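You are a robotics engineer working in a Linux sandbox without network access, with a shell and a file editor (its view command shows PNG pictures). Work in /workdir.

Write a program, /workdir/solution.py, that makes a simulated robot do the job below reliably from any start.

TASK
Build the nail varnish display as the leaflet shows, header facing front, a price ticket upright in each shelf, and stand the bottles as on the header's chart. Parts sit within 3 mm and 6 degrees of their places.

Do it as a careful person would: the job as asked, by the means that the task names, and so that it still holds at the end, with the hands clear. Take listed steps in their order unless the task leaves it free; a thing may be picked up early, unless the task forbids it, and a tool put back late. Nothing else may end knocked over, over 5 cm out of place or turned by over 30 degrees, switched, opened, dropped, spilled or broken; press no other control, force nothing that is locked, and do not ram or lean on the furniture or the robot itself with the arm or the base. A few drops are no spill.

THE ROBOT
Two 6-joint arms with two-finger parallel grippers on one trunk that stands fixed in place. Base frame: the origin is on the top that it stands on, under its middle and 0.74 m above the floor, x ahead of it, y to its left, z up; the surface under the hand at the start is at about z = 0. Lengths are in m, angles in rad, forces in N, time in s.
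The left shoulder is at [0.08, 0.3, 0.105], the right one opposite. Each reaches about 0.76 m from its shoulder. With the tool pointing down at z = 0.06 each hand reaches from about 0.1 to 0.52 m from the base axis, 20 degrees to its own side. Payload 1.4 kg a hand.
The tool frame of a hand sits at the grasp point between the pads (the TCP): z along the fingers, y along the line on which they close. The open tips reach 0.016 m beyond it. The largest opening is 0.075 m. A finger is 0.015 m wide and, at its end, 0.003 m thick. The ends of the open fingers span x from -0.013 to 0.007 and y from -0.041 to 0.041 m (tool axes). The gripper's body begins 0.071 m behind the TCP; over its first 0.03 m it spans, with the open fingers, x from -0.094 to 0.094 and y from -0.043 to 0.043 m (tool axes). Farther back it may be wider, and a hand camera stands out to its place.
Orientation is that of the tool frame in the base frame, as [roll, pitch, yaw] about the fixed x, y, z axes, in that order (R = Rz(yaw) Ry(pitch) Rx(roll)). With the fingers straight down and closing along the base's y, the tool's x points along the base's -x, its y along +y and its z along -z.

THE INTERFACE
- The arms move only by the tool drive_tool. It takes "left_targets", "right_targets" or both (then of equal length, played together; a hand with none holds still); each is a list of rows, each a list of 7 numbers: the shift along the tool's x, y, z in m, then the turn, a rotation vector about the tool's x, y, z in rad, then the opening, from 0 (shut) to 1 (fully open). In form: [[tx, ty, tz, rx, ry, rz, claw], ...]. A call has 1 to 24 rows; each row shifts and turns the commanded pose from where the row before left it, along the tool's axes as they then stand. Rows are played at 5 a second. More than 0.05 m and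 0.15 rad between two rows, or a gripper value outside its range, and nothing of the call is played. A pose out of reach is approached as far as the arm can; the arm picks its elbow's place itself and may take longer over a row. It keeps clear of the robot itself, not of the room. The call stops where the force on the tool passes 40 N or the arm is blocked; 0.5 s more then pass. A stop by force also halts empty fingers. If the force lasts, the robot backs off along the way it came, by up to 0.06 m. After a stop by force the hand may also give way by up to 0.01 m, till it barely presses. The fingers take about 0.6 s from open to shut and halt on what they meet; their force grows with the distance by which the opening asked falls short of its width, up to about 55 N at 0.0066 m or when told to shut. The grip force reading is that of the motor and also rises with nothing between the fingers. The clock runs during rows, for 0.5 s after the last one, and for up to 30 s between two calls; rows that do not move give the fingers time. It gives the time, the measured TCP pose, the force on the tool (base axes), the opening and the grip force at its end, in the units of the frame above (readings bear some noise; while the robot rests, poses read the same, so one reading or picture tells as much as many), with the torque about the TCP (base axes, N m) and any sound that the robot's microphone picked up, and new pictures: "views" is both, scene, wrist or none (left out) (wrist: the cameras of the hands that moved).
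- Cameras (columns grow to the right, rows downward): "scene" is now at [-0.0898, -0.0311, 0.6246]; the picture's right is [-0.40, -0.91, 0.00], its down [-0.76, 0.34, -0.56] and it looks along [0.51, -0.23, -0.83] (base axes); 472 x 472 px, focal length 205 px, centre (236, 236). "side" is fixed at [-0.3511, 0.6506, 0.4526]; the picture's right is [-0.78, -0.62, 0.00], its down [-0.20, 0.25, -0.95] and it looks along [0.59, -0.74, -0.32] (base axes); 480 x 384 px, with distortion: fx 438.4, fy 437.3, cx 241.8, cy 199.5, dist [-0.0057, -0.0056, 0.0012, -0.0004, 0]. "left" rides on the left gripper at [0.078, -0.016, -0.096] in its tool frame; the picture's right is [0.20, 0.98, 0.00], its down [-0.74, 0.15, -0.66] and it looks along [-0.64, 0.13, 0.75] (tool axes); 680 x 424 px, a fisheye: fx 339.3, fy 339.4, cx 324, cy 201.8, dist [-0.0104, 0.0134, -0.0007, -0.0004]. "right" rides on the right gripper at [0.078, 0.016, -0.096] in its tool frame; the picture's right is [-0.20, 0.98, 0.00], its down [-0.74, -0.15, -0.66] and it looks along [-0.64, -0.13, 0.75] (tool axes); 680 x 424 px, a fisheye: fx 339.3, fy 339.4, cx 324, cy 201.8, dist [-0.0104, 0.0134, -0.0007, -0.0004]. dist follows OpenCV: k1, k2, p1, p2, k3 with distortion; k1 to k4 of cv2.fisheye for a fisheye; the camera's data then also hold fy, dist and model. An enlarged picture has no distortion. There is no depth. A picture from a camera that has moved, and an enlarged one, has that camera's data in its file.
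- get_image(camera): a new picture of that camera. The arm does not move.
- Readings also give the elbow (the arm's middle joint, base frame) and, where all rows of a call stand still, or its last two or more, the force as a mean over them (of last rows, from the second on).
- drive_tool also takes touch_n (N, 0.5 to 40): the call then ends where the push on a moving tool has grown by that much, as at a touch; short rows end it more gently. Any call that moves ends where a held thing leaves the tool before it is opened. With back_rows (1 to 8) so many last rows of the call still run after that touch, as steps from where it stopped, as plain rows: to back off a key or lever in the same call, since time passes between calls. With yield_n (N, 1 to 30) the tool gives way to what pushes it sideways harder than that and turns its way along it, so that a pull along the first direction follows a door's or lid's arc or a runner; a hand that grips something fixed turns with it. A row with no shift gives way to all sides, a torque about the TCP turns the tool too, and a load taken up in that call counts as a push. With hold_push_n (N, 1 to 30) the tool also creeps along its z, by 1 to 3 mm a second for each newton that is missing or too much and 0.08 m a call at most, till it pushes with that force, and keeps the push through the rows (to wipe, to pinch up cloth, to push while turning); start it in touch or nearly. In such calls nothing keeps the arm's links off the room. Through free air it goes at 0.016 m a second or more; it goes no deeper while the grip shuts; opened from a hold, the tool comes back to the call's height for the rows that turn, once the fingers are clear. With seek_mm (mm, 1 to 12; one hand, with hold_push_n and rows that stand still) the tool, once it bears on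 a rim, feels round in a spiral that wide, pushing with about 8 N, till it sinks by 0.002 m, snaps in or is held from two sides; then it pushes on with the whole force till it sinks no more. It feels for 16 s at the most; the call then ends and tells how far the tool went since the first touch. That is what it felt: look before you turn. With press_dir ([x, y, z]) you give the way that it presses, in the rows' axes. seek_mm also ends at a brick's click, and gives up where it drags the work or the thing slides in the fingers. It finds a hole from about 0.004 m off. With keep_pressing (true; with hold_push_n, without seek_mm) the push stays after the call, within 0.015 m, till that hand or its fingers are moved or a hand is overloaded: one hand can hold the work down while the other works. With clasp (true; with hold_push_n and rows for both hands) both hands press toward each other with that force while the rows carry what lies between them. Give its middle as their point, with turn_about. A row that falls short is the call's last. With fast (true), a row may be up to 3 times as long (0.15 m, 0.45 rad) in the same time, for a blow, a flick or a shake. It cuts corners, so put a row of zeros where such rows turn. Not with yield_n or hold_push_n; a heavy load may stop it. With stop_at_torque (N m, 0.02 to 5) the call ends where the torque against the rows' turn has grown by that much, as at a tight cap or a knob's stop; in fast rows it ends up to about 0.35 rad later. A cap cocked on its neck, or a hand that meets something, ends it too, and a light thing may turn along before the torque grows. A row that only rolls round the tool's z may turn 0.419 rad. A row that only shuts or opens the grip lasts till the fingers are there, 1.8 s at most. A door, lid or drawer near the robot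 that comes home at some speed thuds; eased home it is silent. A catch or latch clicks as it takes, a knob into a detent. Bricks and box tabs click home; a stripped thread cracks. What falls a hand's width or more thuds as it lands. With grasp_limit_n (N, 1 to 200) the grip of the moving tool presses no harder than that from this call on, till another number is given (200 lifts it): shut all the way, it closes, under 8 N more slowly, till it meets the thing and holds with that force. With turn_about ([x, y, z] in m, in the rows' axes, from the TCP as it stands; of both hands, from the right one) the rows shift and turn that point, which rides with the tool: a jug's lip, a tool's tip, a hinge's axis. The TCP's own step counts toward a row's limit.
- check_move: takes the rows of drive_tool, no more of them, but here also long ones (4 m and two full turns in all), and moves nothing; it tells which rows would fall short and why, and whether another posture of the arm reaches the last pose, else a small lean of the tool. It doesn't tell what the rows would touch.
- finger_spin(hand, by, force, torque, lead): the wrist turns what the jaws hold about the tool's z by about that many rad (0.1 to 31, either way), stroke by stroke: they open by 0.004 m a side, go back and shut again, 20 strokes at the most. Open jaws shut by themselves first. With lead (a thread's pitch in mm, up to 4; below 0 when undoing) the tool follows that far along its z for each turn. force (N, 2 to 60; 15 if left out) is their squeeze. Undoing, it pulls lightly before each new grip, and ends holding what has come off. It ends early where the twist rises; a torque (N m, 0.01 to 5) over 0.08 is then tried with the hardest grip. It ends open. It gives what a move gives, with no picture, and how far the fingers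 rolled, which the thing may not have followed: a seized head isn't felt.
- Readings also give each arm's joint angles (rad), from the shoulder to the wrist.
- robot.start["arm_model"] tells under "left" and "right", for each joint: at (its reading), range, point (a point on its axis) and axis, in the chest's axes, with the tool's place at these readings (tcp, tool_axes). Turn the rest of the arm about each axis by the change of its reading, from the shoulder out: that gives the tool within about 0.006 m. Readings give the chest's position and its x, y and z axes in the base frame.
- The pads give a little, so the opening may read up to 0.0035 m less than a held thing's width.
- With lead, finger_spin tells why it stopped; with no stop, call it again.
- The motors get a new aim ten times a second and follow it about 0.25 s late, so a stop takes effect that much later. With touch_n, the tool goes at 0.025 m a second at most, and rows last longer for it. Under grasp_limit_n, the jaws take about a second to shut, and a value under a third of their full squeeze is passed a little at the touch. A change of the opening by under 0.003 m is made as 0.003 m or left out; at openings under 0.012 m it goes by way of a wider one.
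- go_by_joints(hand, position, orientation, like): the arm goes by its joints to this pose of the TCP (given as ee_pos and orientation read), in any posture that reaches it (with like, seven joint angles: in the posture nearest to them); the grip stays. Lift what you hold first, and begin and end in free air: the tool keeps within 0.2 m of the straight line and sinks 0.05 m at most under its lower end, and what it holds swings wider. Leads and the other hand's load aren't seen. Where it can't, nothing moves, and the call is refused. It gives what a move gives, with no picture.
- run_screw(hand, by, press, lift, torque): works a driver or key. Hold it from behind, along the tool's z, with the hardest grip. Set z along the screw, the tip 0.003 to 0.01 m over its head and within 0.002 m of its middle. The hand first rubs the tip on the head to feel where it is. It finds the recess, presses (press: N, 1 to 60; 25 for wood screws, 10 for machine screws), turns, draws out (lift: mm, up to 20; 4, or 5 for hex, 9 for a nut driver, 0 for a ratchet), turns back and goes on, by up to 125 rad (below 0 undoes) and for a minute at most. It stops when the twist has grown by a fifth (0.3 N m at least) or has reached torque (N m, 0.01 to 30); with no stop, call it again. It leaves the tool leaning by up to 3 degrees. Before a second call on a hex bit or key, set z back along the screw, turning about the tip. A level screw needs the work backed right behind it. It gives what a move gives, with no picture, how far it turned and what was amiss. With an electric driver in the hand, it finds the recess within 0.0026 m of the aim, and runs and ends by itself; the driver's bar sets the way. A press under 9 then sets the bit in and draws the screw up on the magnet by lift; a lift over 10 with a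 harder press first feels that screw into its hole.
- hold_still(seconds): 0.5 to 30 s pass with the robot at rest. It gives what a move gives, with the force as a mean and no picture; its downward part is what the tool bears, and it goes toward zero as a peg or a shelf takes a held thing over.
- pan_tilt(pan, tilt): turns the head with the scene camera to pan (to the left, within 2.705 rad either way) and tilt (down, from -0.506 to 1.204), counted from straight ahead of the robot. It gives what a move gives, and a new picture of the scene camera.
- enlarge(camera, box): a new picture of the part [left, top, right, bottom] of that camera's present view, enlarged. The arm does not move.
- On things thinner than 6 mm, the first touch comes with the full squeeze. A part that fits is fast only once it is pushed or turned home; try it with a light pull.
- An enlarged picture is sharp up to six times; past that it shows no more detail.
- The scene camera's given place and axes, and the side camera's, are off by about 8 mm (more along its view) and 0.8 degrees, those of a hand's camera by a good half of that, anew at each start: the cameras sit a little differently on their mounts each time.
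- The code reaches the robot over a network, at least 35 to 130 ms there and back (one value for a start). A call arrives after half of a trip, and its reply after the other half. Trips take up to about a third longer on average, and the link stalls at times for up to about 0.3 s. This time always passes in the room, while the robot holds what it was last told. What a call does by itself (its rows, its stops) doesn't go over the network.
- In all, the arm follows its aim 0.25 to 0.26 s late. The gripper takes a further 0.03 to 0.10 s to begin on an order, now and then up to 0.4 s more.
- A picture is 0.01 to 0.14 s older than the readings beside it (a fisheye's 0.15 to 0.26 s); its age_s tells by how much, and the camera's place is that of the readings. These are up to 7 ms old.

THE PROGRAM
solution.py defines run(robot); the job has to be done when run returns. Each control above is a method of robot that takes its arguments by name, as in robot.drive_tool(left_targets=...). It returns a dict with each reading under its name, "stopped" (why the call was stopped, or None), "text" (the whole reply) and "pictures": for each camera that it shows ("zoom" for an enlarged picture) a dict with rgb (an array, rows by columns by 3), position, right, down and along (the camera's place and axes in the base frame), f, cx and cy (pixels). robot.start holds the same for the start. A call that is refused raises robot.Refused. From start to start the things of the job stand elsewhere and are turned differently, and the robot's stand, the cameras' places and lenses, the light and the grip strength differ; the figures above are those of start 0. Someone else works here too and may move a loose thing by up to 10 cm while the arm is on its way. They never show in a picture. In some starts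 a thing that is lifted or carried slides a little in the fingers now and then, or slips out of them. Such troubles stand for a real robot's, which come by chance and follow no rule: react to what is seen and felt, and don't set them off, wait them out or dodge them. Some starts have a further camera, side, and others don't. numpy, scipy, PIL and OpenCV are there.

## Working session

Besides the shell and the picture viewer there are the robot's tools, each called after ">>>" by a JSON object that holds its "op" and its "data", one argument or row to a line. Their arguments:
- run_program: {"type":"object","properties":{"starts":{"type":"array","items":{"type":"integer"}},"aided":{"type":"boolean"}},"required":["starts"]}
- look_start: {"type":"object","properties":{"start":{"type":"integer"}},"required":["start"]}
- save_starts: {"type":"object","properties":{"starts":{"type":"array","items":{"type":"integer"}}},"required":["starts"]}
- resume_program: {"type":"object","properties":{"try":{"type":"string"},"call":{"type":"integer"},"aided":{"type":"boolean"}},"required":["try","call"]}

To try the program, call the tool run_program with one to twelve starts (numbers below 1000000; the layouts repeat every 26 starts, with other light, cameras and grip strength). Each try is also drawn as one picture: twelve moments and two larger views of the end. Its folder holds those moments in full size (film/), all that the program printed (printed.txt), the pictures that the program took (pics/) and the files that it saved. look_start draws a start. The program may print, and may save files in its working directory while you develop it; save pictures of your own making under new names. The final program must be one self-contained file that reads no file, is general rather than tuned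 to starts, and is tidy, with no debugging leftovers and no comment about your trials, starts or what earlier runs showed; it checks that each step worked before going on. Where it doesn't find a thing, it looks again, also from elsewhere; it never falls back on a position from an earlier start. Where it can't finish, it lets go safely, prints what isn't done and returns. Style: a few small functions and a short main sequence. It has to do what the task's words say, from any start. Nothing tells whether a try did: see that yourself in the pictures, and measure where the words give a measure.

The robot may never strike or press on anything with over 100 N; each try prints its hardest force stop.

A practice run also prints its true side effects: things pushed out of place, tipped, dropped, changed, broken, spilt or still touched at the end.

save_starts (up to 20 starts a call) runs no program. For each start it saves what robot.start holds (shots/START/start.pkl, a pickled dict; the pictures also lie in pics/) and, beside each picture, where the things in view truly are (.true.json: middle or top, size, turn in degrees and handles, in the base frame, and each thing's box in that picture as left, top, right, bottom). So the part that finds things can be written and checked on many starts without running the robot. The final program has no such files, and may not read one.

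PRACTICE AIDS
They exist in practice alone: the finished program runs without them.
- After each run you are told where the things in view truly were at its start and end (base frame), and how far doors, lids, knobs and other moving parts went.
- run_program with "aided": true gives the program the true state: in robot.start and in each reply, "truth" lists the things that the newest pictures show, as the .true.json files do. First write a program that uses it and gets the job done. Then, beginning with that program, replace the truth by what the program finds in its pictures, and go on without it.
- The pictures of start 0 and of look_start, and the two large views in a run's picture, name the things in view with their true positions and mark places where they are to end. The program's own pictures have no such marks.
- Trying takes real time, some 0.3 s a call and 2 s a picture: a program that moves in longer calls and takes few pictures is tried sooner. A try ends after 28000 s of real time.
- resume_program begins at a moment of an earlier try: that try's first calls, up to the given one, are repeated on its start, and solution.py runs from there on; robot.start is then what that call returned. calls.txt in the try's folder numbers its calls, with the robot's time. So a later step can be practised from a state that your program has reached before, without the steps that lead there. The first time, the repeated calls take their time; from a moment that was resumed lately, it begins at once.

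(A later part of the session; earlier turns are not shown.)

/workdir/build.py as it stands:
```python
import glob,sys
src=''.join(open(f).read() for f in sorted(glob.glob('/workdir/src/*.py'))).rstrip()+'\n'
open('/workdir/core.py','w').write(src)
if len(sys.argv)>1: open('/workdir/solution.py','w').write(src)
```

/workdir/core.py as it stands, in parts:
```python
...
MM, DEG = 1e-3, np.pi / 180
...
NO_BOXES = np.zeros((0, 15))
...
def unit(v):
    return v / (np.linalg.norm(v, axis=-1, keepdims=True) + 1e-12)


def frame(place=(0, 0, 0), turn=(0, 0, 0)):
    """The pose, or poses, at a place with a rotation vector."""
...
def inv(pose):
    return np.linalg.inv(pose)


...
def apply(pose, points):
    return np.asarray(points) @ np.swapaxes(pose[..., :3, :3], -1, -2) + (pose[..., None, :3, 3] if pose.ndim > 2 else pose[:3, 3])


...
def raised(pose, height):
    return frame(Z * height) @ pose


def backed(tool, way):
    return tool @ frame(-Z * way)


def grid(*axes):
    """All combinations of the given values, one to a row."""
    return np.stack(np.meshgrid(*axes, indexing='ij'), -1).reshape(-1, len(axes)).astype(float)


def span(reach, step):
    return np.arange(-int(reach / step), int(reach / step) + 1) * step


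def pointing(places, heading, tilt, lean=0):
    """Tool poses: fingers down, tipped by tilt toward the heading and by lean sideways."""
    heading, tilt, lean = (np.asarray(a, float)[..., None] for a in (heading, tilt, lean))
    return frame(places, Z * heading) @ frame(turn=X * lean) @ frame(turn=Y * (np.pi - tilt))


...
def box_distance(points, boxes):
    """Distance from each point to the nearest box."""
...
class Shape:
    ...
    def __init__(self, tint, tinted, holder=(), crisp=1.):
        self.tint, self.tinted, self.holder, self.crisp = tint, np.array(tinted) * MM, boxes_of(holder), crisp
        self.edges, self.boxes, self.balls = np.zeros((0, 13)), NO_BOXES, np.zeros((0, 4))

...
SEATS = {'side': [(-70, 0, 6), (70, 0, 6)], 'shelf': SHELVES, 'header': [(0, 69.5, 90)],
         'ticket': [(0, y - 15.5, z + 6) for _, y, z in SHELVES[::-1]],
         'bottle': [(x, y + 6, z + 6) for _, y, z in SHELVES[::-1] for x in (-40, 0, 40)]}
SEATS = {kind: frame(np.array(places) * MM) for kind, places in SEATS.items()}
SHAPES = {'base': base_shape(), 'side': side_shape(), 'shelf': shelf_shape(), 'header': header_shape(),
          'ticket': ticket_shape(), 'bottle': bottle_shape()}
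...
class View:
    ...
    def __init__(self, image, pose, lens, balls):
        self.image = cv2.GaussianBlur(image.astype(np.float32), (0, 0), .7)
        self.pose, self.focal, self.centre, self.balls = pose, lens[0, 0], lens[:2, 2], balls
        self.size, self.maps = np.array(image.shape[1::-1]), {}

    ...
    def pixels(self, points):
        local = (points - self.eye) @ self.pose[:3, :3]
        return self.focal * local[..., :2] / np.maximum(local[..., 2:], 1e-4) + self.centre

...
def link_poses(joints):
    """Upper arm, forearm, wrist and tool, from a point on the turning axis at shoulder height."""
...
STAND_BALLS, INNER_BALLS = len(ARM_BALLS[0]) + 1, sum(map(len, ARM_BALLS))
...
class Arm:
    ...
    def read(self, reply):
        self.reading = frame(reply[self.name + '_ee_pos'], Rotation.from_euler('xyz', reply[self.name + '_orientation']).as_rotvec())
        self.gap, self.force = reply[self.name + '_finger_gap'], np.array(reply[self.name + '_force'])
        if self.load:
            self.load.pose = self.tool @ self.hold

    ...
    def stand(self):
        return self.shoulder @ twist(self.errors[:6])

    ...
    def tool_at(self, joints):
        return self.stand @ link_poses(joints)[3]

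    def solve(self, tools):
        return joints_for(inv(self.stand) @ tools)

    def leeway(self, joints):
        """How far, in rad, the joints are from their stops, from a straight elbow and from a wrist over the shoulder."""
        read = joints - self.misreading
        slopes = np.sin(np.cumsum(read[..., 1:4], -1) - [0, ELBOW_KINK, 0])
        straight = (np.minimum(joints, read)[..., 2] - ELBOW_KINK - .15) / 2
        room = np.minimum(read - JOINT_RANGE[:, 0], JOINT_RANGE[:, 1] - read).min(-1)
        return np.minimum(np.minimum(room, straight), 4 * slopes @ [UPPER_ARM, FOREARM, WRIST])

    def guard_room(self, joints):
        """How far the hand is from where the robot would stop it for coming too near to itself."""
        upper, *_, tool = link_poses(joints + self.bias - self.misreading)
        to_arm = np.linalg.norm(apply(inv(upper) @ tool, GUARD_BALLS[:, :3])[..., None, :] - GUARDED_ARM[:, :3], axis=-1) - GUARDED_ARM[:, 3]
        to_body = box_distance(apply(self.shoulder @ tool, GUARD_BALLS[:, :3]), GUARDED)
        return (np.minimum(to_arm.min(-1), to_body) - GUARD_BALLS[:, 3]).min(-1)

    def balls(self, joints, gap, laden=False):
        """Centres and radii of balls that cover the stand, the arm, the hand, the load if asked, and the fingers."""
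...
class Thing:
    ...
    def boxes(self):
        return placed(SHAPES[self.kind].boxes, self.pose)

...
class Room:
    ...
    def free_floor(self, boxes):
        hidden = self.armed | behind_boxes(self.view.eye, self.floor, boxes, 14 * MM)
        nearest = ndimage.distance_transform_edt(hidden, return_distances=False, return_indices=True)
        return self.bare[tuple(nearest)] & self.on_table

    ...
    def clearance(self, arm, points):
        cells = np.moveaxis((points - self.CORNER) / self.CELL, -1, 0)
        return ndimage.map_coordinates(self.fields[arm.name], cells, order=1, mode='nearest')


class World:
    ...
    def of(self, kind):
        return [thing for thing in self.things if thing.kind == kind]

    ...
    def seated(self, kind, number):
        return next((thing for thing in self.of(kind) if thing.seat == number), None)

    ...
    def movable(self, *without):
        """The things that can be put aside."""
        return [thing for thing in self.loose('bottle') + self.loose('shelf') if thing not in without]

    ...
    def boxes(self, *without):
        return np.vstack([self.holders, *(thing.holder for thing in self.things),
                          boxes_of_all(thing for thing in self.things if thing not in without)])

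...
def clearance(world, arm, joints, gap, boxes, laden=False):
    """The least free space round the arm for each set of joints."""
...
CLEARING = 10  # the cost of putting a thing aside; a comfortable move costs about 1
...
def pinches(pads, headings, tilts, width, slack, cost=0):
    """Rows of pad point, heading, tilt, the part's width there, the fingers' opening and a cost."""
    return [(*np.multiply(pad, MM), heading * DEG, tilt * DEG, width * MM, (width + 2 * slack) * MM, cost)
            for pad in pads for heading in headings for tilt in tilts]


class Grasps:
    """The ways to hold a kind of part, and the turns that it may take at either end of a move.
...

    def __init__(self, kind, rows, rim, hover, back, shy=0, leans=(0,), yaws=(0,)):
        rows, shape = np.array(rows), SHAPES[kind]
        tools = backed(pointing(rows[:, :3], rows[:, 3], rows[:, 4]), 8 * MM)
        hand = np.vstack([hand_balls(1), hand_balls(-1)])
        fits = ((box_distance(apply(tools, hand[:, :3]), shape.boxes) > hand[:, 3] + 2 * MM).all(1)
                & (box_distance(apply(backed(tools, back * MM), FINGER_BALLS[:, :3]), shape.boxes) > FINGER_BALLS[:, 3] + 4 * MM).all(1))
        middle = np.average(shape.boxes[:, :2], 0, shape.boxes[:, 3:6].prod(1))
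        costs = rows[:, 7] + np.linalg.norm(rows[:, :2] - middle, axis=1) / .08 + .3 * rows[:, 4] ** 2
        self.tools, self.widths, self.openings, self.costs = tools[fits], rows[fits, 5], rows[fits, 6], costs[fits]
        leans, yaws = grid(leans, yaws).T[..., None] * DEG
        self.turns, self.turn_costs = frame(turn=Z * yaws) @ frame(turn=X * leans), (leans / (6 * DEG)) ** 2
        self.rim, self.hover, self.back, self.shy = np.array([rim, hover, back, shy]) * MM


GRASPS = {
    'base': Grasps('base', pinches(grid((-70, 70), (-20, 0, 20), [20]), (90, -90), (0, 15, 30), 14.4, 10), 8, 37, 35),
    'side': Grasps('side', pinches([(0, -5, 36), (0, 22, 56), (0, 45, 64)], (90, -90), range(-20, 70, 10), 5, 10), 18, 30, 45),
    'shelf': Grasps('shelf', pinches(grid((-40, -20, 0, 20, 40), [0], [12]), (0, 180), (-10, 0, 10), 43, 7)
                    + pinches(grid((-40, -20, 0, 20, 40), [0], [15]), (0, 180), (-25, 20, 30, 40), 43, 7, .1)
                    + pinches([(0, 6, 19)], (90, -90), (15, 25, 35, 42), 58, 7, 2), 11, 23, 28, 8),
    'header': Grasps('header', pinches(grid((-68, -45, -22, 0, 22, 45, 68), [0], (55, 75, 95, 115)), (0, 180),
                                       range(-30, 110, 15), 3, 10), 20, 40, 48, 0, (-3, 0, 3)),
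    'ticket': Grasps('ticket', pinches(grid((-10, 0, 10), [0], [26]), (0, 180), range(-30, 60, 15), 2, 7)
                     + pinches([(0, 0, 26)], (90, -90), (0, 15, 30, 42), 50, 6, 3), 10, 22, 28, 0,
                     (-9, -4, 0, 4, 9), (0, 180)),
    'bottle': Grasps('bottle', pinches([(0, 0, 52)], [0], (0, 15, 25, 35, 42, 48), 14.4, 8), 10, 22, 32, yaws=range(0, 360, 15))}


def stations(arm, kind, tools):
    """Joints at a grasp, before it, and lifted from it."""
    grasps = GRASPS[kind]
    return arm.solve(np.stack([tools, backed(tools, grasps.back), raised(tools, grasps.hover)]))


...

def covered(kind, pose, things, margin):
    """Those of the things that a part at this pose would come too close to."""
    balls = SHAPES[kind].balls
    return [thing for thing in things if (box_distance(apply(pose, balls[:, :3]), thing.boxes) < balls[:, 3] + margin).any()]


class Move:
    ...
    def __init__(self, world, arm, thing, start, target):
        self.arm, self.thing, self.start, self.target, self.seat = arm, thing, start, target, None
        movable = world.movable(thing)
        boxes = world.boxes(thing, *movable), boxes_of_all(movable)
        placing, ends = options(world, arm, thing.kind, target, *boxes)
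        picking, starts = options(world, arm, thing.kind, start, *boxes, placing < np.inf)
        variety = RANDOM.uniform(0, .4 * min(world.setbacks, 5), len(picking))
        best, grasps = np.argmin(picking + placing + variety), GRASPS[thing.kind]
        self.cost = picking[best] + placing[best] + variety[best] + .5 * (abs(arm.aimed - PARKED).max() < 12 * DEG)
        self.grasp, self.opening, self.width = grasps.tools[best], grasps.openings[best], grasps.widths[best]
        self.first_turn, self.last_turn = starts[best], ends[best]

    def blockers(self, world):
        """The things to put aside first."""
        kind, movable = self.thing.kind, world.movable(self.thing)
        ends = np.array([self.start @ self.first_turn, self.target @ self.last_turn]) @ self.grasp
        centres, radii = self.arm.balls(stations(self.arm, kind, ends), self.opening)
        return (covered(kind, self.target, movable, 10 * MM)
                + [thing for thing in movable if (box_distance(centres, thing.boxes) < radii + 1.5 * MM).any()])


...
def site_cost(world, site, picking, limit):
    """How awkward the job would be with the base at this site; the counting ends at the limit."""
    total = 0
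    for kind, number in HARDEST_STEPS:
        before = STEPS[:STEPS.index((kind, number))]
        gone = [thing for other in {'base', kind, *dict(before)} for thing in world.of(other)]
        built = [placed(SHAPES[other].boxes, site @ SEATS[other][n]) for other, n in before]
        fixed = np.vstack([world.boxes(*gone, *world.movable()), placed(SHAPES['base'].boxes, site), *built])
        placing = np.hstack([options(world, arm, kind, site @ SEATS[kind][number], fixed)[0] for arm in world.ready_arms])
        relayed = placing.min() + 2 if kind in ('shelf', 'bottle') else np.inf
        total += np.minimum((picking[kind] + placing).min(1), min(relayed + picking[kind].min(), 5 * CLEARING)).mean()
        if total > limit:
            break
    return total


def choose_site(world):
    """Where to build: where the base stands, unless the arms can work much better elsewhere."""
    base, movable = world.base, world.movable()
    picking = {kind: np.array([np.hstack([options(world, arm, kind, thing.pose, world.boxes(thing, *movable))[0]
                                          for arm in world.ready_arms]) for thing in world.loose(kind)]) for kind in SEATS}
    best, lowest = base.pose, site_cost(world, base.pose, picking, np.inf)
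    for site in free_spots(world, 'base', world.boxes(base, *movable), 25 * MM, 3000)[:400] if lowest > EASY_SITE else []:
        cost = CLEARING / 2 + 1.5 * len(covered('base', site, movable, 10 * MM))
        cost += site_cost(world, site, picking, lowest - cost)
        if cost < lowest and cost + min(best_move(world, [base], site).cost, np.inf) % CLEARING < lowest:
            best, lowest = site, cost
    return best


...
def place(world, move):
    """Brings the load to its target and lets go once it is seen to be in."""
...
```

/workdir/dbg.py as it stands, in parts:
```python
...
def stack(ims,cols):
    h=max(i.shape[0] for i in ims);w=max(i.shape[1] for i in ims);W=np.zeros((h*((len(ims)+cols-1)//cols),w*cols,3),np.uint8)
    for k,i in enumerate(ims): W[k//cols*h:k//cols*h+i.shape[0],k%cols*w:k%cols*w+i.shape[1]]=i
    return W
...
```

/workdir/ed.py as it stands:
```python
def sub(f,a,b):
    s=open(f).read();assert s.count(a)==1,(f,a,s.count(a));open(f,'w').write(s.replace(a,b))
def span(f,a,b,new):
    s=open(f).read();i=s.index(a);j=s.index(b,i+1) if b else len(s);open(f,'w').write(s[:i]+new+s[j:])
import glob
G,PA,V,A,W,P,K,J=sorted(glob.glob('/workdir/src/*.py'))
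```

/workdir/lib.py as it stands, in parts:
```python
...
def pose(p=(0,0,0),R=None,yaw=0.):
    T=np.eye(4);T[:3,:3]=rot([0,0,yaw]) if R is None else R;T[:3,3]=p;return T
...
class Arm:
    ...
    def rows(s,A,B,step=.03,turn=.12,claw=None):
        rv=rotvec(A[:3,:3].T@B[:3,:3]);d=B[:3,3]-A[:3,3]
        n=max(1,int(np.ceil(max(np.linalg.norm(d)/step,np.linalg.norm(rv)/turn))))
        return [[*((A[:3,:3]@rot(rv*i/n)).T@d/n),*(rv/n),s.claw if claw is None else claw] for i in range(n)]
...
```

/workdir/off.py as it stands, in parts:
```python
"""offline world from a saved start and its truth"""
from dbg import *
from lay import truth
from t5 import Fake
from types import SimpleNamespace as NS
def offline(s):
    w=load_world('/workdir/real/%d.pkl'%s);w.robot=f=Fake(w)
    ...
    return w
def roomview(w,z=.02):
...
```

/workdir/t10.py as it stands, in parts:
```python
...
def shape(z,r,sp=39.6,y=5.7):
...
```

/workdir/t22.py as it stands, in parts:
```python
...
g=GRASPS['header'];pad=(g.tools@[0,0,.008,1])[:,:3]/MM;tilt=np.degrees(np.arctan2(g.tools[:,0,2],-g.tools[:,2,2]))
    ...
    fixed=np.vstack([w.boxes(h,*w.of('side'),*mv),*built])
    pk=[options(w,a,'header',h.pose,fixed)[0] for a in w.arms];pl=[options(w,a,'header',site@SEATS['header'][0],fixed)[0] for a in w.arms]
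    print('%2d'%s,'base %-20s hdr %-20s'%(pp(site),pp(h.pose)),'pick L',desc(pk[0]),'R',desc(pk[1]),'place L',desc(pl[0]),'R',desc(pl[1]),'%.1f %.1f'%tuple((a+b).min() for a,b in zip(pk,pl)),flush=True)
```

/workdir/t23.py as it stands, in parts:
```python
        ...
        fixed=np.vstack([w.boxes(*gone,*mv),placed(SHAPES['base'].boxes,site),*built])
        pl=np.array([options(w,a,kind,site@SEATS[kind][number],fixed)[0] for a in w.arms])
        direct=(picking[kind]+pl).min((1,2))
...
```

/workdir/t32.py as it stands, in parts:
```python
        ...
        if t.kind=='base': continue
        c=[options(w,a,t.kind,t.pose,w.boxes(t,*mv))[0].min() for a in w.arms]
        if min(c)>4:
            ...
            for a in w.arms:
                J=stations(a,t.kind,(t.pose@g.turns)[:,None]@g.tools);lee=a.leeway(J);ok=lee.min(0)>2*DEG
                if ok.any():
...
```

```bash
cd /workdir
python3 - <<'E'
from ed import *
sub(A,'''    def leeway(self, joints):''','''    def solve_leaning(self, tools, pivots, most):
        """Joints for the tool poses; where the wrist needs it, the hand is tipped outward about the pivots, by no more than most."""
        axes = unit(np.cross(pivots - self.stand[:3, 3], Z))
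        joints = np.array([self.solve(frame(pivots, axes * lean) @ frame(-pivots) @ tools) for lean in np.linspace(0, most, 5)])
        return np.take_along_axis(joints, np.minimum(self.leeway(joints), 4 * DEG).argmax(0)[None, ..., None], 0)[0]

    def leeway(self, joints):''')
span(P,'def stations(','def covered(','''def approach(arm, kind, tools):
    """Joints before a grasp."""
    tools = backed(tools, GRASPS[kind].back)
    return arm.solve_leaning(tools, (tools @ [0, 0, 16 * MM, 1])[..., :3], 16 * DEG)


def stations(arm, kind, poses, tools, placing):
    """Joints at a grasp, before it, and lifted from it. A part that is only picked up may lean as it rises."""
    hover = GRASPS[kind].hover
    lifted = arm.solve_leaning(raised(tools, hover), poses[..., :3, 3] + Z * hover, 0 if placing else 10 * DEG)
    return np.stack([arm.solve(tools), approach(arm, kind, tools), lifted])


def options(world, arm, kind, pose, placing, fixed, movable=NO_BOXES, wanted=True):
    """For each grasp of a part at this pose, its lowest cost and the turn of the part for that."""
    grasps = GRASPS[kind]
    tools = (pose @ grasps.turns)[:, None] @ grasps.tools
    able = (arm.leeway(arm.solve(tools)) > 2 * DEG) & wanted & ~(placing & (abs(grasps.leans) > grasps.play))
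    costs = np.full(able.shape, np.inf)
    if able.any():
        joints, gaps = stations(arm, kind, pose, tools[able], placing), np.broadcast_to(grasps.openings, able.shape)[able]
        leeway, room = arm.leeway(joints).min(0), clearance(world, arm, joints, gaps, fixed).min(0)
        spare = clearance(world, arm, joints, gaps, movable).min(0) if len(movable) else room
        tight = np.where(spare > np.minimum(room, 3 * MM) - 1e-6, 3 * MM / np.maximum(np.minimum(room, spare), MM), CLEARING)
        costs[able] = np.where((room > 1.5 * MM) & (leeway > 2 * DEG), tight + 3 * DEG / leeway, np.inf)
    costs += (grasps.leans / (6 * DEG)) ** 2 + grasps.costs / 2
    return costs.min(0), grasps.turns[costs.argmin(0)]


''')
sub(P,"def __init__(self, kind, rows, rim, hover, back, shy=0, leans=(0,), yaws=(0,)):","def __init__(self, kind, rows, rim, hover, back, shy=0, leans=(0,), play=0, yaws=(0,)):")
sub(P,'''        leans, yaws = grid(leans, yaws).T[..., None] * DEG
        self.turns, self.turn_costs = frame(turn=Z * yaws) @ frame(turn=X * leans), (leans / (6 * DEG)) ** 2
''','''        self.leans, yaws = grid(leans, yaws).T[..., None] * DEG
        self.turns, self.play = frame(turn=Z * yaws) @ frame(turn=X * self.leans), play * DEG
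''')
span(P,"GRASPS = {","def approach(",'''GRASPS = {
    'base': Grasps('base', pinches(grid((-70, 70), (-20, 0, 20), [20]), (90, -90), (0, 15, 30), 14.4, 10), 8, 37, 35),
    'side': Grasps('side', pinches([(0, -5, 36), (0, 22, 56), (0, 45, 64)], (90, -90), range(-20, 70, 10), 5, 10), 18, 30, 45),
    'shelf': Grasps('shelf', pinches(grid((-40, -20, 0, 20, 40), [0], [12]), (0, 180), (-10, 0, 10), 43, 7)
                    + pinches(grid((-60, -40, -20, 0, 20, 40, 60), [0], [15]), (0, 180), (-25, 20, 30, 40), 43, 7, .1)
                    + pinches([(0, 6, 19)], (90, -90), (15, 25, 35, 42), 58, 7, 2), 11, 23, 28, 8, (-10, 0, 10)),
    'header': Grasps('header', pinches(grid((-68, -45, -22, 0, 22, 45, 68), [0], (45, 70, 95, 115)), (0, 180),
                                       range(-30, 110, 10), 3, 10), 20, 38, 56, 0, (-6, -3, 0, 3, 6), 3),
    'ticket': Grasps('ticket', pinches(grid((-10, 0, 10), [0], [26]), (0, 180), range(-30, 60, 15), 2, 7)
                     + pinches([(0, 0, 26)], (90, -90), (0, 15, 30, 42), 50, 6, 3), 10, 22, 28, 0,
                     (-9, -4, 0, 4, 9), 9, (0, 180)),
    'bottle': Grasps('bottle', pinches([(0, 0, 52)], [0], (-15, 0, 15, 25, 35, 42, 48), 14.4, 8)
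                     + pinches([(0, 0, 58)], [0], (-50, -40, -30, 55, 62), 14.4, 8, 1), 10, 22, 32, yaws=range(0, 360, 15))}


''')
sub(P,"placing, ends = options(world, arm, thing.kind, target, *boxes)","placing, ends = options(world, arm, thing.kind, target, True, *boxes)")
sub(P,"options(world, arm, thing.kind, start, *boxes, placing < np.inf)","options(world, arm, thing.kind, start, False, *boxes, placing < np.inf)")
sub(P,'''        ends = np.array([self.start @ self.first_turn, self.target @ self.last_turn]) @ self.grasp
        centres, radii = self.arm.balls(stations(self.arm, kind, ends), self.opening)''','''        ends = np.array([self.start @ self.first_turn, self.target @ self.last_turn])
        centres, radii = self.arm.balls(stations(self.arm, kind, ends, ends @ self.grasp, False), self.opening)''')
sub(P,"site @ SEATS[kind][number], fixed)","site @ SEATS[kind][number], True, fixed)")
sub(P,"thing.pose, world.boxes(thing, *movable))[0]","thing.pose, False, world.boxes(thing, *movable))[0]")
for f in ('t22.py','t23.py','t32.py'):
    s=open(f).read().replace("h.pose,fixed","h.pose,False,fixed").replace("[0],fixed","[0],True,fixed").replace("t.pose,w.boxes","t.pose,False,w.boxes").replace("[number],fixed","[number],True,fixed").replace("stations(a,t.kind,(t.pose@g.turns)[:,None]@g.tools)","stations(a,t.kind,t.pose,(t.pose@g.turns)[:,None]@g.tools,False)");open(f,'w').write(s)
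E
python3 build.py; python3 -c "
from core import *
print({k:(len(g.tools),len(g.turns)) for k,g in GRASPS.items()})"; export OMP_NUM_THREADS=1; (time python3 t22.py | cut -c1-3,55-) 2>&1 & python3 t32.py > o1.txt; wait; cat o1.txt
```

```text
{'base': (36, 1), 'side': (26, 1), 'shelf': (94, 3), 'header': (240, 5), 'ticket': (40, 10), 'bottle': (12, 24)}
 0 pick L  25[  20..  70] R  36[ -80.. -10] place L  24[  70.. 100] R   2[ -50.. -50] inf 2.5
 1 pick L 132[ -30..  50] R  14[ -90.. -50] place L  12[  20..  50] R   6[  40..  50] 1.5 inf
 2 pick L  89[ -10..  70] R  34[ -50..  -0] place L   1[  50..  50] R  34[  20..  60] 4.1 inf
 3 pick L 111[ -50..  20] R   -             place L   8[  40..  60] R  25[-100.. -50] inf inf
 4 pick L  20[  40..  90] R   -             place L  25[  70.. 100] R   -             1.7 inf
 5 pick L  66[  -0..  80] R   6[ -80.. -70] place L   -             R  22[  30..  50] inf inf
 6 pick L 106[ -50..  20] R  10[ -60.. -40] place L  35[ -80.. -30] R  50[  20..  90] 1.9 inf
 7 pick L  34[  20..  80] R  28[ -50.. -10] place L  31[  50.. 100] R   -             1.7 inf
 8 pick L  16[ -90.. -50] R   -             place L  29[  60.. 100] R   -             inf inf
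 9 pick L  21[  20..  60] R  36[ -50..  -0] place L  31[  50.. 100] R   -             2.3 inf
10 pick L  68[ -40..  40] R   8[ -90.. -70] place L   -             R  34[-100.. -40] inf 2.2
11 pick L  30[  30..  90] R   -             place L  27[  60.. 100] R   -             1.6 inf
12 pick L  41[  20..  90] R   -             place L  48[  20..  90] R   -             0.6 inf
13 pick L 144[ -40..  50] R  12[ -50.. -30] place L  32[  40..  90] R   8[ -60.. -40] 2.4 1.4
14 pick L  19[  40..  90] R  57[  -0..  60] place L   -             R  48[ -90.. -20] inf inf
15 pick L  76[  -0..  80] R   7[ -80.. -60] place L  38[  40.. 100] R   -             0.7 inf
16 pick L  49[  10..  90] R 104[ -50..  10] place L  28[  60.. 100] R   -             1.5 inf
17 pick L 139[ -50..  40] R  25[ -90.. -30] place L   7[  30..  50] R   -             2.7 inf
18 pick L 132[ -50..  30] R   -             place L  54[  20..  90] R  19[  60..  90] 3.0 inf
19 pick L  77[  -0..  80] R   -             place L  37[  20..  80] R  41[ -90.. -30] 0.6 inf
20 pick L   -             R  18[ -50.. -20] place L  28[  50.. 100] R  48[  20..  90] inf inf
21 pick L  41[  10..  90] R  16[ -80.. -30] place L  26[ -90.. -50] R  20[  30..  50] inf inf
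22 pick L  28[  30..  90] R  71[ -70..  10] place L   -             R  52[ -90.. -20] inf 0.8
23 pick L 115[ -30..  50] R  10[ -90.. -50] place L  33[  20..  80] R  17[  40..  60] 1.6 inf
24 pick L  95[ -10..  50] R   -             place L  13[  30..  50] R   -             1.6 inf
25 pick L 132[ -50..  30] R   -             place L  46[ -90.. -20] R   4[ -60.. -50] 0.8 inf

real	0m18.417s
user	0m17.574s
sys	0m0.659s
2 ticket (492 -525 7 y76) ['left lee [-5. -5. -5.]', 'right able 220 room -4.8 guard 233.2 roomonly -4.8']
2 bottle (135 -347 -1 y-55) ['left able 14 room -3.5 guard 6.8 roomonly -3.5', 'right able 118 room -30.8 guard -1.0 roomonly -30.8']
11 bottle (136 -359 -1 y-74) ['left able 12 room -17.7 guard 10.4 roomonly -17.7', 'right able 111 room -49.1 guard -4.6 roomonly -49.1']
16 ticket (475 -514 7 y-99) ['left lee [-7. -7. -7.]', 'right able 298 room 1.7 guard 247.7 roomonly 1.7']
16 bottle (161 -344 0 y-142) ['left able 15 room -1.1 guard 31.3 roomonly -1.1', 'right able 119 room -0.2 guard 1.7 roomonly -0.2']
17 shelf (592 298 -0 y-75) ['left able 61 room 0.2 guard 284.3 roomonly 9.5', 'right lee [-7. -7. -7.]']
```

```bash
cd /workdir; cat > t34.py <<'E'
from off import *
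for s,(x,y) in ((2,(135,-347)),(5,(137,-304)),(11,(136,-359)),(16,(161,-344))):
    w=offline(s);mv=w.movable();t=min(w.of('bottle'),key=lambda t:np.hypot(t.pose[0,3]-x*MM,t.pose[1,3]-y*MM));bx=w.boxes(t,*mv);a=w.arms[1]
    print(s,'misread',np.round((a.tool_at(np.array([0,0,130,75,0,0])*DEG)-(a.shoulder@link_poses(np.array([0,0,130,75,0,0])*DEG-a.misreading)[3]))[:3,3]/MM))
    for z,depth,side,lean in ((52,8,0,0),(58,8,0,0),(58,11,0,0),(58,11,0,12),(58,11,0,20),(56,8,12,0),(56,8,22,0),(18,8,0,0),(18,8,20,0),(56,10,12,12)):
        G=grid(np.arange(0,360,7.5),np.arange(-60,30,5),(-1,1))
        tools=pointing(t.pose[:3,3]+Z*z*MM,G[:,0]*DEG,G[:,1]*DEG,G[:,2]*lean*DEG)
        best=[]
        for way in (-1,1):
            T=tools@frame(np.c_[0*G[:,0],G[:,2]*side*way*MM,0*G[:,0]-depth*MM]);j=a.solve(T);ok=np.flatnonzero(a.leeway(j)>2*DEG)
            g=a.guard_room(j[ok]);gr=a.guard_room;a.guard_room=lambda j:np.ones(j.shape[:-1]);c=clearance(w,a,j[ok],.03+2*side*MM,bx);del a.guard_room
            m=np.where(c>0,g,-1);b=m.argmax();best.append((m[b]/MM,g.max()/MM,c[b]/MM,G[ok[b]],np.round(j[ok[b]]/DEG)))
        print('   z',z,'depth',depth,'side',side,'lean',lean,'guard %.1f (any %.1f) c %.1f %s %s'%max(best,key=lambda b:b[0]))
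E
OMP_NUM_THREADS=1 python3 t34.py
```

```text
2 misread [-7. 10.  2.]
   z 52 depth 8 side 0 lean 0 guard 2.6 (any 4.6) c 3.0 [337.5 -60.   -1. ] [-27.  32. 120.  88.  -3.  -2.]
   z 58 depth 8 side 0 lean 0 guard 1.4 (any 5.3) c 17.0 [315. -55.  -1.] [-42.  27. 121.  88.   3.   2.]
   z 58 depth 11 side 0 lean 0 guard 1.9 (any 6.5) c 1.5 [337.5 -55.   -1. ] [-27.  27. 121.  88.  -3.  -2.]
   z 58 depth 11 side 0 lean 12 guard 14.7 (any 14.7) c 13.4 [352.5 -55.    1. ] [-20.  27. 121.  88.  -3. -17.]
   z 58 depth 11 side 0 lean 20 guard 14.2 (any 14.2) c 18.5 [345. -50.   1.] [-28.  24. 121.  88.   3. -24.]
   z 56 depth 8 side 12 lean 0 guard 9.3 (any 12.0) c 5.8 [  7.5 -55.    1. ] [-10.  25. 125.  85. -14. -10.]
   z 56 depth 8 side 22 lean 0 guard 18.7 (any 18.9) c 4.8 [ 22.5 -50.    1. ] [ -3.  18. 128.  82. -18. -17.]
   z 18 depth 8 side 0 lean 0 guard -3.1 (any 10.3) c 1.7 [307.5 -40.   -1. ] [-46.  18. 130.  73.   5.   6.]
   z 18 depth 8 side 20 lean 0 guard 20.5 (any 26.1) c 1.7 [ 22.5 -30.    1. ] [ -7.   3. 138.  66. -14. -25.]
   z 56 depth 10 side 12 lean 12 guard 19.3 (any 19.9) c 4.2 [  7.5 -55.    1. ] [-13.  27. 123.  86.  -9. -21.]
5 misread [-10.   2.  -1.]
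   z 52 depth 8 side 0 lean 0 guard 0.3 (any 1.9) c 2.7 [322.5 -60.   -1. ] [-26.  31. 123.  86.   9.   5.]
   z 58 depth 8 side 0 lean 0 guard -0.3 (any 0.5) c 8.7 [315. -60.  -1.] [-31.  29. 124.  87.  11.   7.]
   z 58 depth 11 side 0 lean 0 guard 0.6 (any 2.3) c 18.3 [315. -55.  -1.] [-31.  24. 125.  86.  11.   8.]
   z 58 depth 11 side 0 lean 12 guard 5.2 (any 5.2) c 5.1 [  7.5 -50.    1. ] [ -0.  22. 122.  87.   2. -15.]
   z 58 depth 11 side 0 lean 20 guard 4.3 (any 4.3) c 25.0 [  0. -45.   1.] [ -9.  19. 123.  86.   7. -21.]
   z 56 depth 8 side 12 lean 0 guard 6.1 (any 7.0) c 6.7 [307.5 -60.   -1. ] [-34.  29. 125.  86.  16.   9.]
   z 56 depth 8 side 22 lean 0 guard 11.3 (any 12.0) c 6.7 [300. -60.  -1.] [-37.  28. 126.  85.  19.  12.]
   z 18 depth 8 side 0 lean 0 guard 2.2 (any 6.3) c 1.4 [292.5 -40.   -1. ] [-44.  12. 138.  69.  14.  18.]
   z 18 depth 8 side 20 lean 0 guard 17.6 (any 20.1) c 1.4 [292.5 -40.   -1. ] [-39.  13. 136.  68.  17.  22.]
   z 56 depth 10 side 12 lean 12 guard 9.5 (any 9.5) c 1.1 [ 22.5 -55.    1. ] [  8.  27. 122.  87.  -5. -19.]
11 misread [2. 0. 1.]
   z 52 depth 8 side 0 lean 0 guard -6.2 (any -0.3) c 10.5 [315. -55.  -1.] [-46.  26. 124.  86.   0.   0.]
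   z 58 depth 8 side 0 lean 0 guard -6.2 (any 0.5) c 2.2 [315. -55.  -1.] [-46.  25. 123.  87.   0.   0.]
   z 58 depth 11 side 0 lean 0 guard -3.8 (any 2.1) c 8.6 [315. -50.  -1.] [-46.  20. 124.  86.   0.   0.]
   z 58 depth 11 side 0 lean 12 guard 9.4 (any 9.4) c 21.1 [352.5 -50.    1. ] [-24.  19. 126.  86.  -5. -19.]
   z 58 depth 11 side 0 lean 20 guard 8.9 (any 8.9) c 18.0 [352.5 -50.    1. ] [-27.  21. 125.  87.  -2. -27.]
   z 56 depth 8 side 12 lean 0 guard 1.5 (any 7.0) c 6.6 [315. -60.  -1.] [-43.  30. 122.  88.   3.   2.]
   z 56 depth 8 side 22 lean 0 guard 12.3 (any 14.1) c 5.6 [ 15. -40.   1.] [-12.   6. 133.  79. -17. -20.]
   z 18 depth 8 side 0 lean 0 guard -18.0 (any 3.6) c 5.2 [292.5 -35.   -1. ] [-60.  10. 135.  70.   5.   7.]
   z 18 depth 8 side 20 lean 0 guard 17.2 (any 17.2) c 1.3 [ 30. -40.   1.] [ -2.   9. 140.  67. -19. -24.]
   z 56 depth 10 side 12 lean 12 guard 11.7 (any 11.7) c 5.4 [ 15. -55.   1.] [-10.  23. 128.  84. -13. -23.]
16 misread [ 5. -7.  5.]
   z 52 depth 8 side 0 lean 0 guard 4.3 (any 5.7) c 2.3 [330. -60.  -1.] [-29.  32. 121.  88.   1.   1.]
   z 58 depth 8 side 0 lean 0 guard 4.5 (any 4.9) c 10.1 [315. -60.  -1.] [-39.  30. 122.  89.   6.   3.]
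   z 58 depth 11 side 0 lean 0 guard 5.6 (any 6.4) c 11.6 [307.5 -60.   -1. ] [-44.  30. 122.  89.   8.   5.]
   z 58 depth 11 side 0 lean 12 guard 18.2 (any 18.6) c 7.9 [  7.5 -55.    1. ] [ -7.  25. 123.  88.  -5. -18.]
   z 58 depth 11 side 0 lean 20 guard 21.5 (any 21.5) c 8.1 [345. -55.   1.] [-24.  28. 121.  89.   4. -21.]
   z 56 depth 8 side 12 lean 0 guard 12.3 (any 13.0) c 47.0 [285. -35.  -1.] [-53.   3. 132.  79.  12.  19.]
   z 56 depth 8 side 22 lean 0 guard 20.1 (any 20.1) c 11.9 [ 37.5 -50.    1. ] [ 11.  16. 130.  81. -20. -18.]
   z 18 depth 8 side 0 lean 0 guard 1.0 (any 10.0) c 2.9 [292.5 -40.   -1. ] [-53.  15. 134.  71.  10.  12.]
   z 18 depth 8 side 20 lean 0 guard 23.5 (any 25.9) c 0.4 [ 37.5 -40.    1. ] [  9.  12. 136.  69. -17. -22.]
   z 56 depth 10 side 12 lean 12 guard 24.3 (any 24.7) c 0.8 [  7.5 -55.    1. ] [-10.  27. 123.  87.  -7. -19.]
```

```bash
cd /workdir; python3 - <<'E'
from ed import *
sub(P,"def __init__(self, kind, rows, rim, hover, back, shy=0, leans=(0,), play=0, yaws=(0,)):","def __init__(self, kind, rows, rim, hover, back, shy=0, leans=(0,), play=0, yaws=(0,)):")
sub(P,'''        self.turns, self.play = frame(turn=Z * yaws) @ frame(turn=X * self.leans), play * DEG
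''','''        pivot = Z * (0 if len(shape.holder) else rows[:, 2].max())
        self.turns, self.play = frame(turn=Z * yaws) @ frame(pivot, X * self.leans) @ frame(-pivot), play * DEG
''')
sub(P,"(-50, -40, -30, 55, 62), 14.4, 8, 1), 10, 22, 32, yaws=range(0, 360, 15))}","(-52, -42, -30, 55, 62), 14.4, 8, 1), 10, 22, 32, 0,\n                     (-14, 0, 14), 0, range(0, 360, 15))}")
sub(P,"11, 23, 28, 8, (-10, 0, 10)),","11, 23, 28, 8, (-12, -6, 0, 6, 12)),")
E
python3 build.py; cat > t35.py <<'E'
from off import *
def why(s,kind,x,y):
    w=offline(s);mv=w.movable();t=min(w.of(kind),key=lambda t:np.hypot(t.pose[0,3]-x*MM,t.pose[1,3]-y*MM));bx=w.boxes(t,*mv);g=GRASPS[kind]
    for a in w.arms:
        tools=(t.pose@g.turns)[:,None]@g.tools;J=stations(a,kind,t.pose,tools,False);ok=a.leeway(J).min(0)>2*DEG
        if not ok.any(): continue
        gap=np.broadcast_to(g.openings,ok.shape)[ok];C=clearance(w,a,J[:,ok],gap,bx);b=C.min(0).argmax();k=C[:,b].argmin();ti,gi=np.argwhere(ok)[b]
        c,r=a.balls(J[:,ok][k,b],gap[b]);rm=w.room.clearance(a,c)-r;bd=box_distance(c,bx)-r;rm[:STAND_BALLS]=bd[:STAND_BALLS]=1;T=a.tool_at(J[:,ok][k,b])
        print(s,kind,a.name,'best %.1f station %d n>1.5: %d'%(C.min(0)[b]/MM,k,(C.min(0)>1.5*MM).sum()),'lean',g.leans[ti]/DEG,'pad',np.round((g.tools[gi]@[0,0,.008,1])[:3]/MM),'tilt %.0f'%(np.arccos(-g.tools[gi][2,2])/DEG),
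          'room %.1f'%(rm.min()/MM),np.round(c[rm.argmin()]/MM),np.round(apply(inv(T),c[rm.argmin()])/MM),'box %.1f'%(bd.min()/MM),np.round(apply(inv(T),c[bd.argmin()])/MM),'guard %.1f'%(a.guard_room(J[:,ok][k,b])/MM))
    return w
if __name__=='__main__':
  ims=[]
  for a in ((2,'ticket',492,-525),(16,'ticket',475,-514),(17,'shelf',592,298),(22,'shelf',584,-68),(2,'bottle',135,-347),(11,'bottle',136,-359),(16,'bottle',161,-344),(5,'bottle',137,-304)):
    w=why(*a)
    if a[1]!='bottle': u=w.room.view.pixels(np.array([a[2],a[3],0])*MM).astype(int);ims.append(roomview(w)[u[1]-200:u[1]+200,u[0]-200:u[0]+200])
  cv2.imwrite('pics/a.png',stack(ims,4))
E
OMP_NUM_THREADS=1 python3 t35.py
```

```text
2 ticket right best -4.8 station 0 n>1.5: 0 lean [-9.] pad [ 0.  0. 26.] tilt 30 room -4.8 [ 483. -493.  146.] [-82. -10. -76.] box 2.6 [ 6. 10. 15.] guard 186.9
16 ticket right best 1.7 station 0 n>1.5: 2 lean [-9.] pad [-10.   0.  26.] tilt 30 room 1.7 [ 448. -503.  178.] [  89.   18. -110.] box 2.7 [ -4. -10.  15.] guard 147.4
17 shelf left best 2.4 station 0 n>1.5: 16 lean [6.] pad [60.  0. 15.] tilt 25 room 95.1 [639. 240.  14.] [  6. -30.  15.] box 40.6 [ -55.   54. -166.] guard 213.1
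22 shelf left best 2.2 station 0 n>1.5: 1 lean [-12.] pad [60.  0. 15.] tilt 25 room 54.5 [585. 114.  84.] [ -85.   -8. -102.] box 4.3 [ -9.  45. -61.] guard 228.9
22 shelf right best 5.9 station 0 n>1.5: 3 lean [0.] pad [-60.   0.  15.] tilt 25 room 91.3 [ 593. -242.  154.] [ -41.   18. -166.] box 9.7 [ -9. -45. -61.] guard 208.2
2 bottle left best 7.8 station 0 n>1.5: 1 lean [-14.] pad [ 0.  0. 58.] tilt 62 room 7.8 [ 140. -286.  104.] [ -9. -32. -61.] box 25.9 [  89.  -18. -110.] guard 11.9
2 bottle right best 11.9 station 2 n>1.5: 2 lean [-14.] pad [ 0.  0. 58.] tilt 30 room 157.1 [ 266. -455.  266.] [ -45.   -4. -240.] box 72.2 [ -4. -17.  15.] guard 3.0
11 bottle left best -17.7 station 0 n>1.5: 0 lean [0.] pad [ 0.  0. 58.] tilt 62 room -17.7 [ 129. -315.  120.] [-40. -28. -52.] box 46.6 [  6. -17.  14.] guard 10.4
11 bottle right best -15.1 station 2 n>1.5: 0 lean [14.] pad [ 0.  0. 58.] tilt 30 room 202.8 [ 305. -407.  173.] [ -92.  -26. -166.] box 70.7 [ -4. -17.  15.] guard -3.8
16 bottle left best 2.8 station 0 n>1.5: 1 lean [-14.] pad [ 0.  0. 58.] tilt 62 room 2.8 [ 162. -284.  105.] [ -9. -32. -61.] box 64.2 [  5. -17.  15.] guard 34.5
16 bottle right best 30.5 station 2 n>1.5: 12 lean [-14.] pad [ 0.  0. 58.] tilt 30 room 117.1 [ 296. -445.  268.] [ -45.   -2. -240.] box 84.3 [ -4. -17.  14.] guard 7.6
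5 bottle left best 9.5 station 0 n>1.5: 15 lean [-14.] pad [ 0.  0. 58.] tilt 42 room 9.5 [ 120. -296.   51.] [ 6. 17. 15.] box 9.6 [-75.  28. -52.] guard 23.2
5 bottle right best -44.7 station 0 n>1.5: 0 lean [-14.] pad [ 0.  0. 58.] tilt 30 room 193.6 [ 311. -290.  153.] [ -97.   14. -166.] box 52.8 [ 5. 17. 14.] guard -11.2
```

View /workdir/pics/a.png

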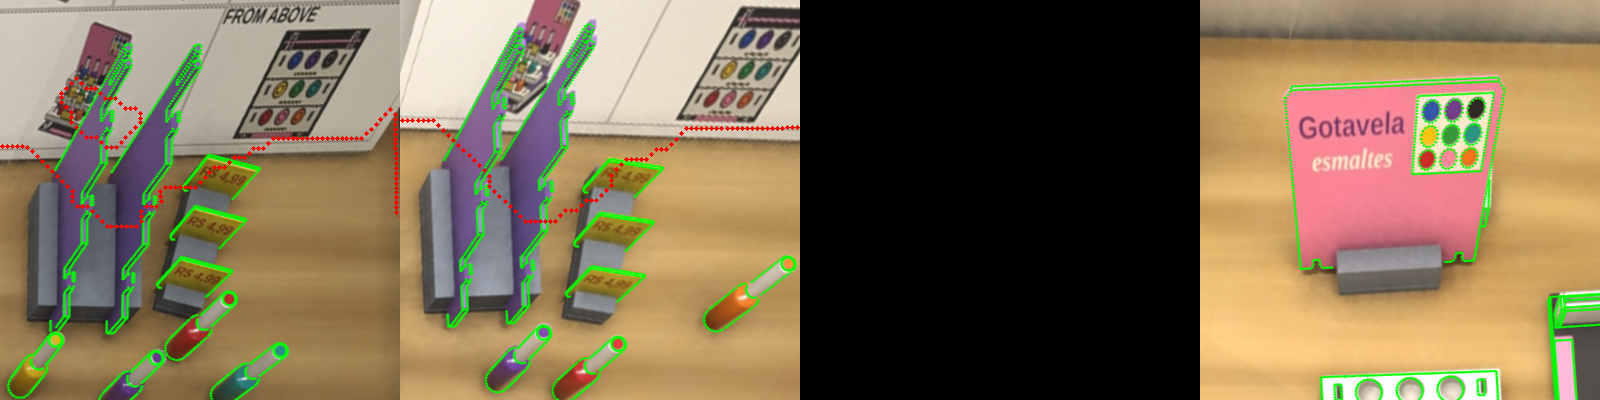

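```bash
cd /workdir; python3 - <<'E'
from ed import *
sub(W,"nearest = ndimage.distance_transform_edt(hidden, return_distances=False, return_indices=True)","nearest = ndimage.distance_transform_edt(hidden, (5, 1), return_distances=False, return_indices=True)")
span(P,"def stations(","def options(",'''def lifted(arm, kind, poses, tools):
    """Joints with the part just picked up. It may lean as it rises."""
    height = GRASPS[kind].hover if len(SHAPES[kind].holder) else 12 * MM
    return arm.solve_leaning(raised(tools, height), poses[..., :3, 3] + Z * height, 10 * DEG)


def stations(arm, kind, poses, tools, placing):
    """Joints at a grasp, before it, and with the part above its place."""
    above = arm.solve(raised(tools, GRASPS[kind].hover)) if placing else lifted(arm, kind, poses, tools)
    return np.stack([arm.solve(tools), approach(arm, kind, tools), above])


''')
sub(P,"(-52, -42, -30, 55, 62)","(-50, -43, -36, -28, 55, 62)")
sub(P,"(-14, 0, 14), 0, range(0, 360, 15))}","(-15, 0, 15), 0, range(0, 360, 15))}")
E
python3 build.py; OMP_NUM_THREADS=1 python3 t35.py | cut -c1-100; cat > t36.py <<'E'
from off import *
w=offline(11);t=min(w.of('bottle'),key=lambda t:np.hypot(t.pose[0,3]-.136,t.pose[1,3]+.359));g=GRASPS['bottle'];a=w.arms[1]
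tools=(t.pose@g.turns)[:,None]@g.tools;J=stations(a,'bottle',t.pose,tools,False);L=a.leeway(J);G=a.guard_room(J)
sc=np.where(L[0]>0,G[0],-1)
for i in np.argsort(-sc.ravel())[:8]:
    ti,gi=np.unravel_index(i,sc.shape);print('tilt %.0f'%(np.arccos(-g.tools[gi][2,2])/DEG),np.round(L[:,ti,gi]/DEG,1),np.round(G[:,ti,gi]/MM,1),np.round(clearance(w,a,J[:,ti,gi],.03,w.boxes(t,*w.movable()))/MM),np.round(J[0,ti,gi]/DEG))
E
python3 t36.py
```

```text
2 ticket right best 15.2 station 0 n>1.5: 122 lean [4.] pad [ 0.  0. 26.] tilt 15 room 16.6 [ 548. -
16 ticket right best 15.6 station 0 n>1.5: 158 lean [-4.] pad [ 0.  0. 26.] tilt 15 room 16.1 [ 534.
17 shelf left best 2.4 station 0 n>1.5: 16 lean [6.] pad [60.  0. 15.] tilt 25 room 95.1 [639. 240. 
22 shelf left best 2.2 station 0 n>1.5: 1 lean [-12.] pad [60.  0. 15.] tilt 25 room 54.5 [585. 114.
22 shelf right best 5.9 station 0 n>1.5: 3 lean [0.] pad [-60.   0.  15.] tilt 25 room 91.3 [ 593. -
2 bottle left best 8.6 station 0 n>1.5: 1 lean [-15.] pad [ 0.  0. 58.] tilt 62 room 8.6 [ 141. -287
2 bottle right best 14.6 station 2 n>1.5: 9 lean [-15.] pad [ 0.  0. 58.] tilt 28 room 240.7 [  77. 
11 bottle left best -17.7 station 0 n>1.5: 0 lean [0.] pad [ 0.  0. 58.] tilt 62 room -17.7 [ 129. -
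11 bottle right best 7.6 station 0 n>1.5: 1 lean [15.] pad [ 0.  0. 58.] tilt 43 room 221.5 [ 311. -
16 bottle left best 3.5 station 0 n>1.5: 1 lean [-15.] pad [ 0.  0. 58.] tilt 62 room 3.5 [ 163. -28
16 bottle right best 41.9 station 2 n>1.5: 25 lean [-15.] pad [ 0.  0. 58.] tilt 36 room 220.5 [ 305
5 bottle left best 9.2 station 0 n>1.5: 15 lean [-15.] pad [ 0.  0. 58.] tilt 36 room 9.2 [ 120. -29
5 bottle right best -28.2 station 0 n>1.5: 0 lean [-15.] pad [ 0.  0. 58.] tilt 36 room 163.0 [ 182.
tilt 43 [7.3 4.6 4.4] [ 6.4 20.   4.1] [ 8. 56. 16.] [-32.  14. 127.  84.  -1. -22.]
tilt 50 [5.5 4.3 4.5] [ 6.  18.8 -0.6] [18. 41. -6.] [-30.  20. 125.  86.  -2. -20.]
tilt 50 [6.2 4.7 4.2] [ 5.9 19.2 -1.4] [18. 43. -6.] [-20.  19. 127.  85.  -6. -23.]
tilt 36 [9.  4.9 6. ] [ 5.6 18.4  2.5] [-13.  70.  10.] [-34.   8. 129.  83.   0. -23.]
tilt 43 [7.7 4.9 4.8] [ 4.2 16.9  0.4] [17. 68.  1.] [-22.  13. 129.  84.  -4. -25.]
tilt 28 [10.8  5.3  7.7] [ 2.5 14.8  0.2] [-28.  59.  -4.] [-36.   0. 131.  81.   2. -25.]
tilt 36 [9.2 5.  6.2] [ 2.1 14.5 -1. ] [ 8. 58. -4.] [-24.   7. 130.  82.  -3. -27.]
tilt 43 [7.2 4.6 4.3] [ 1.2 15.3  2.8] [-38.  35. -12.] [-41.  15. 126.  84.   3. -18.]
```

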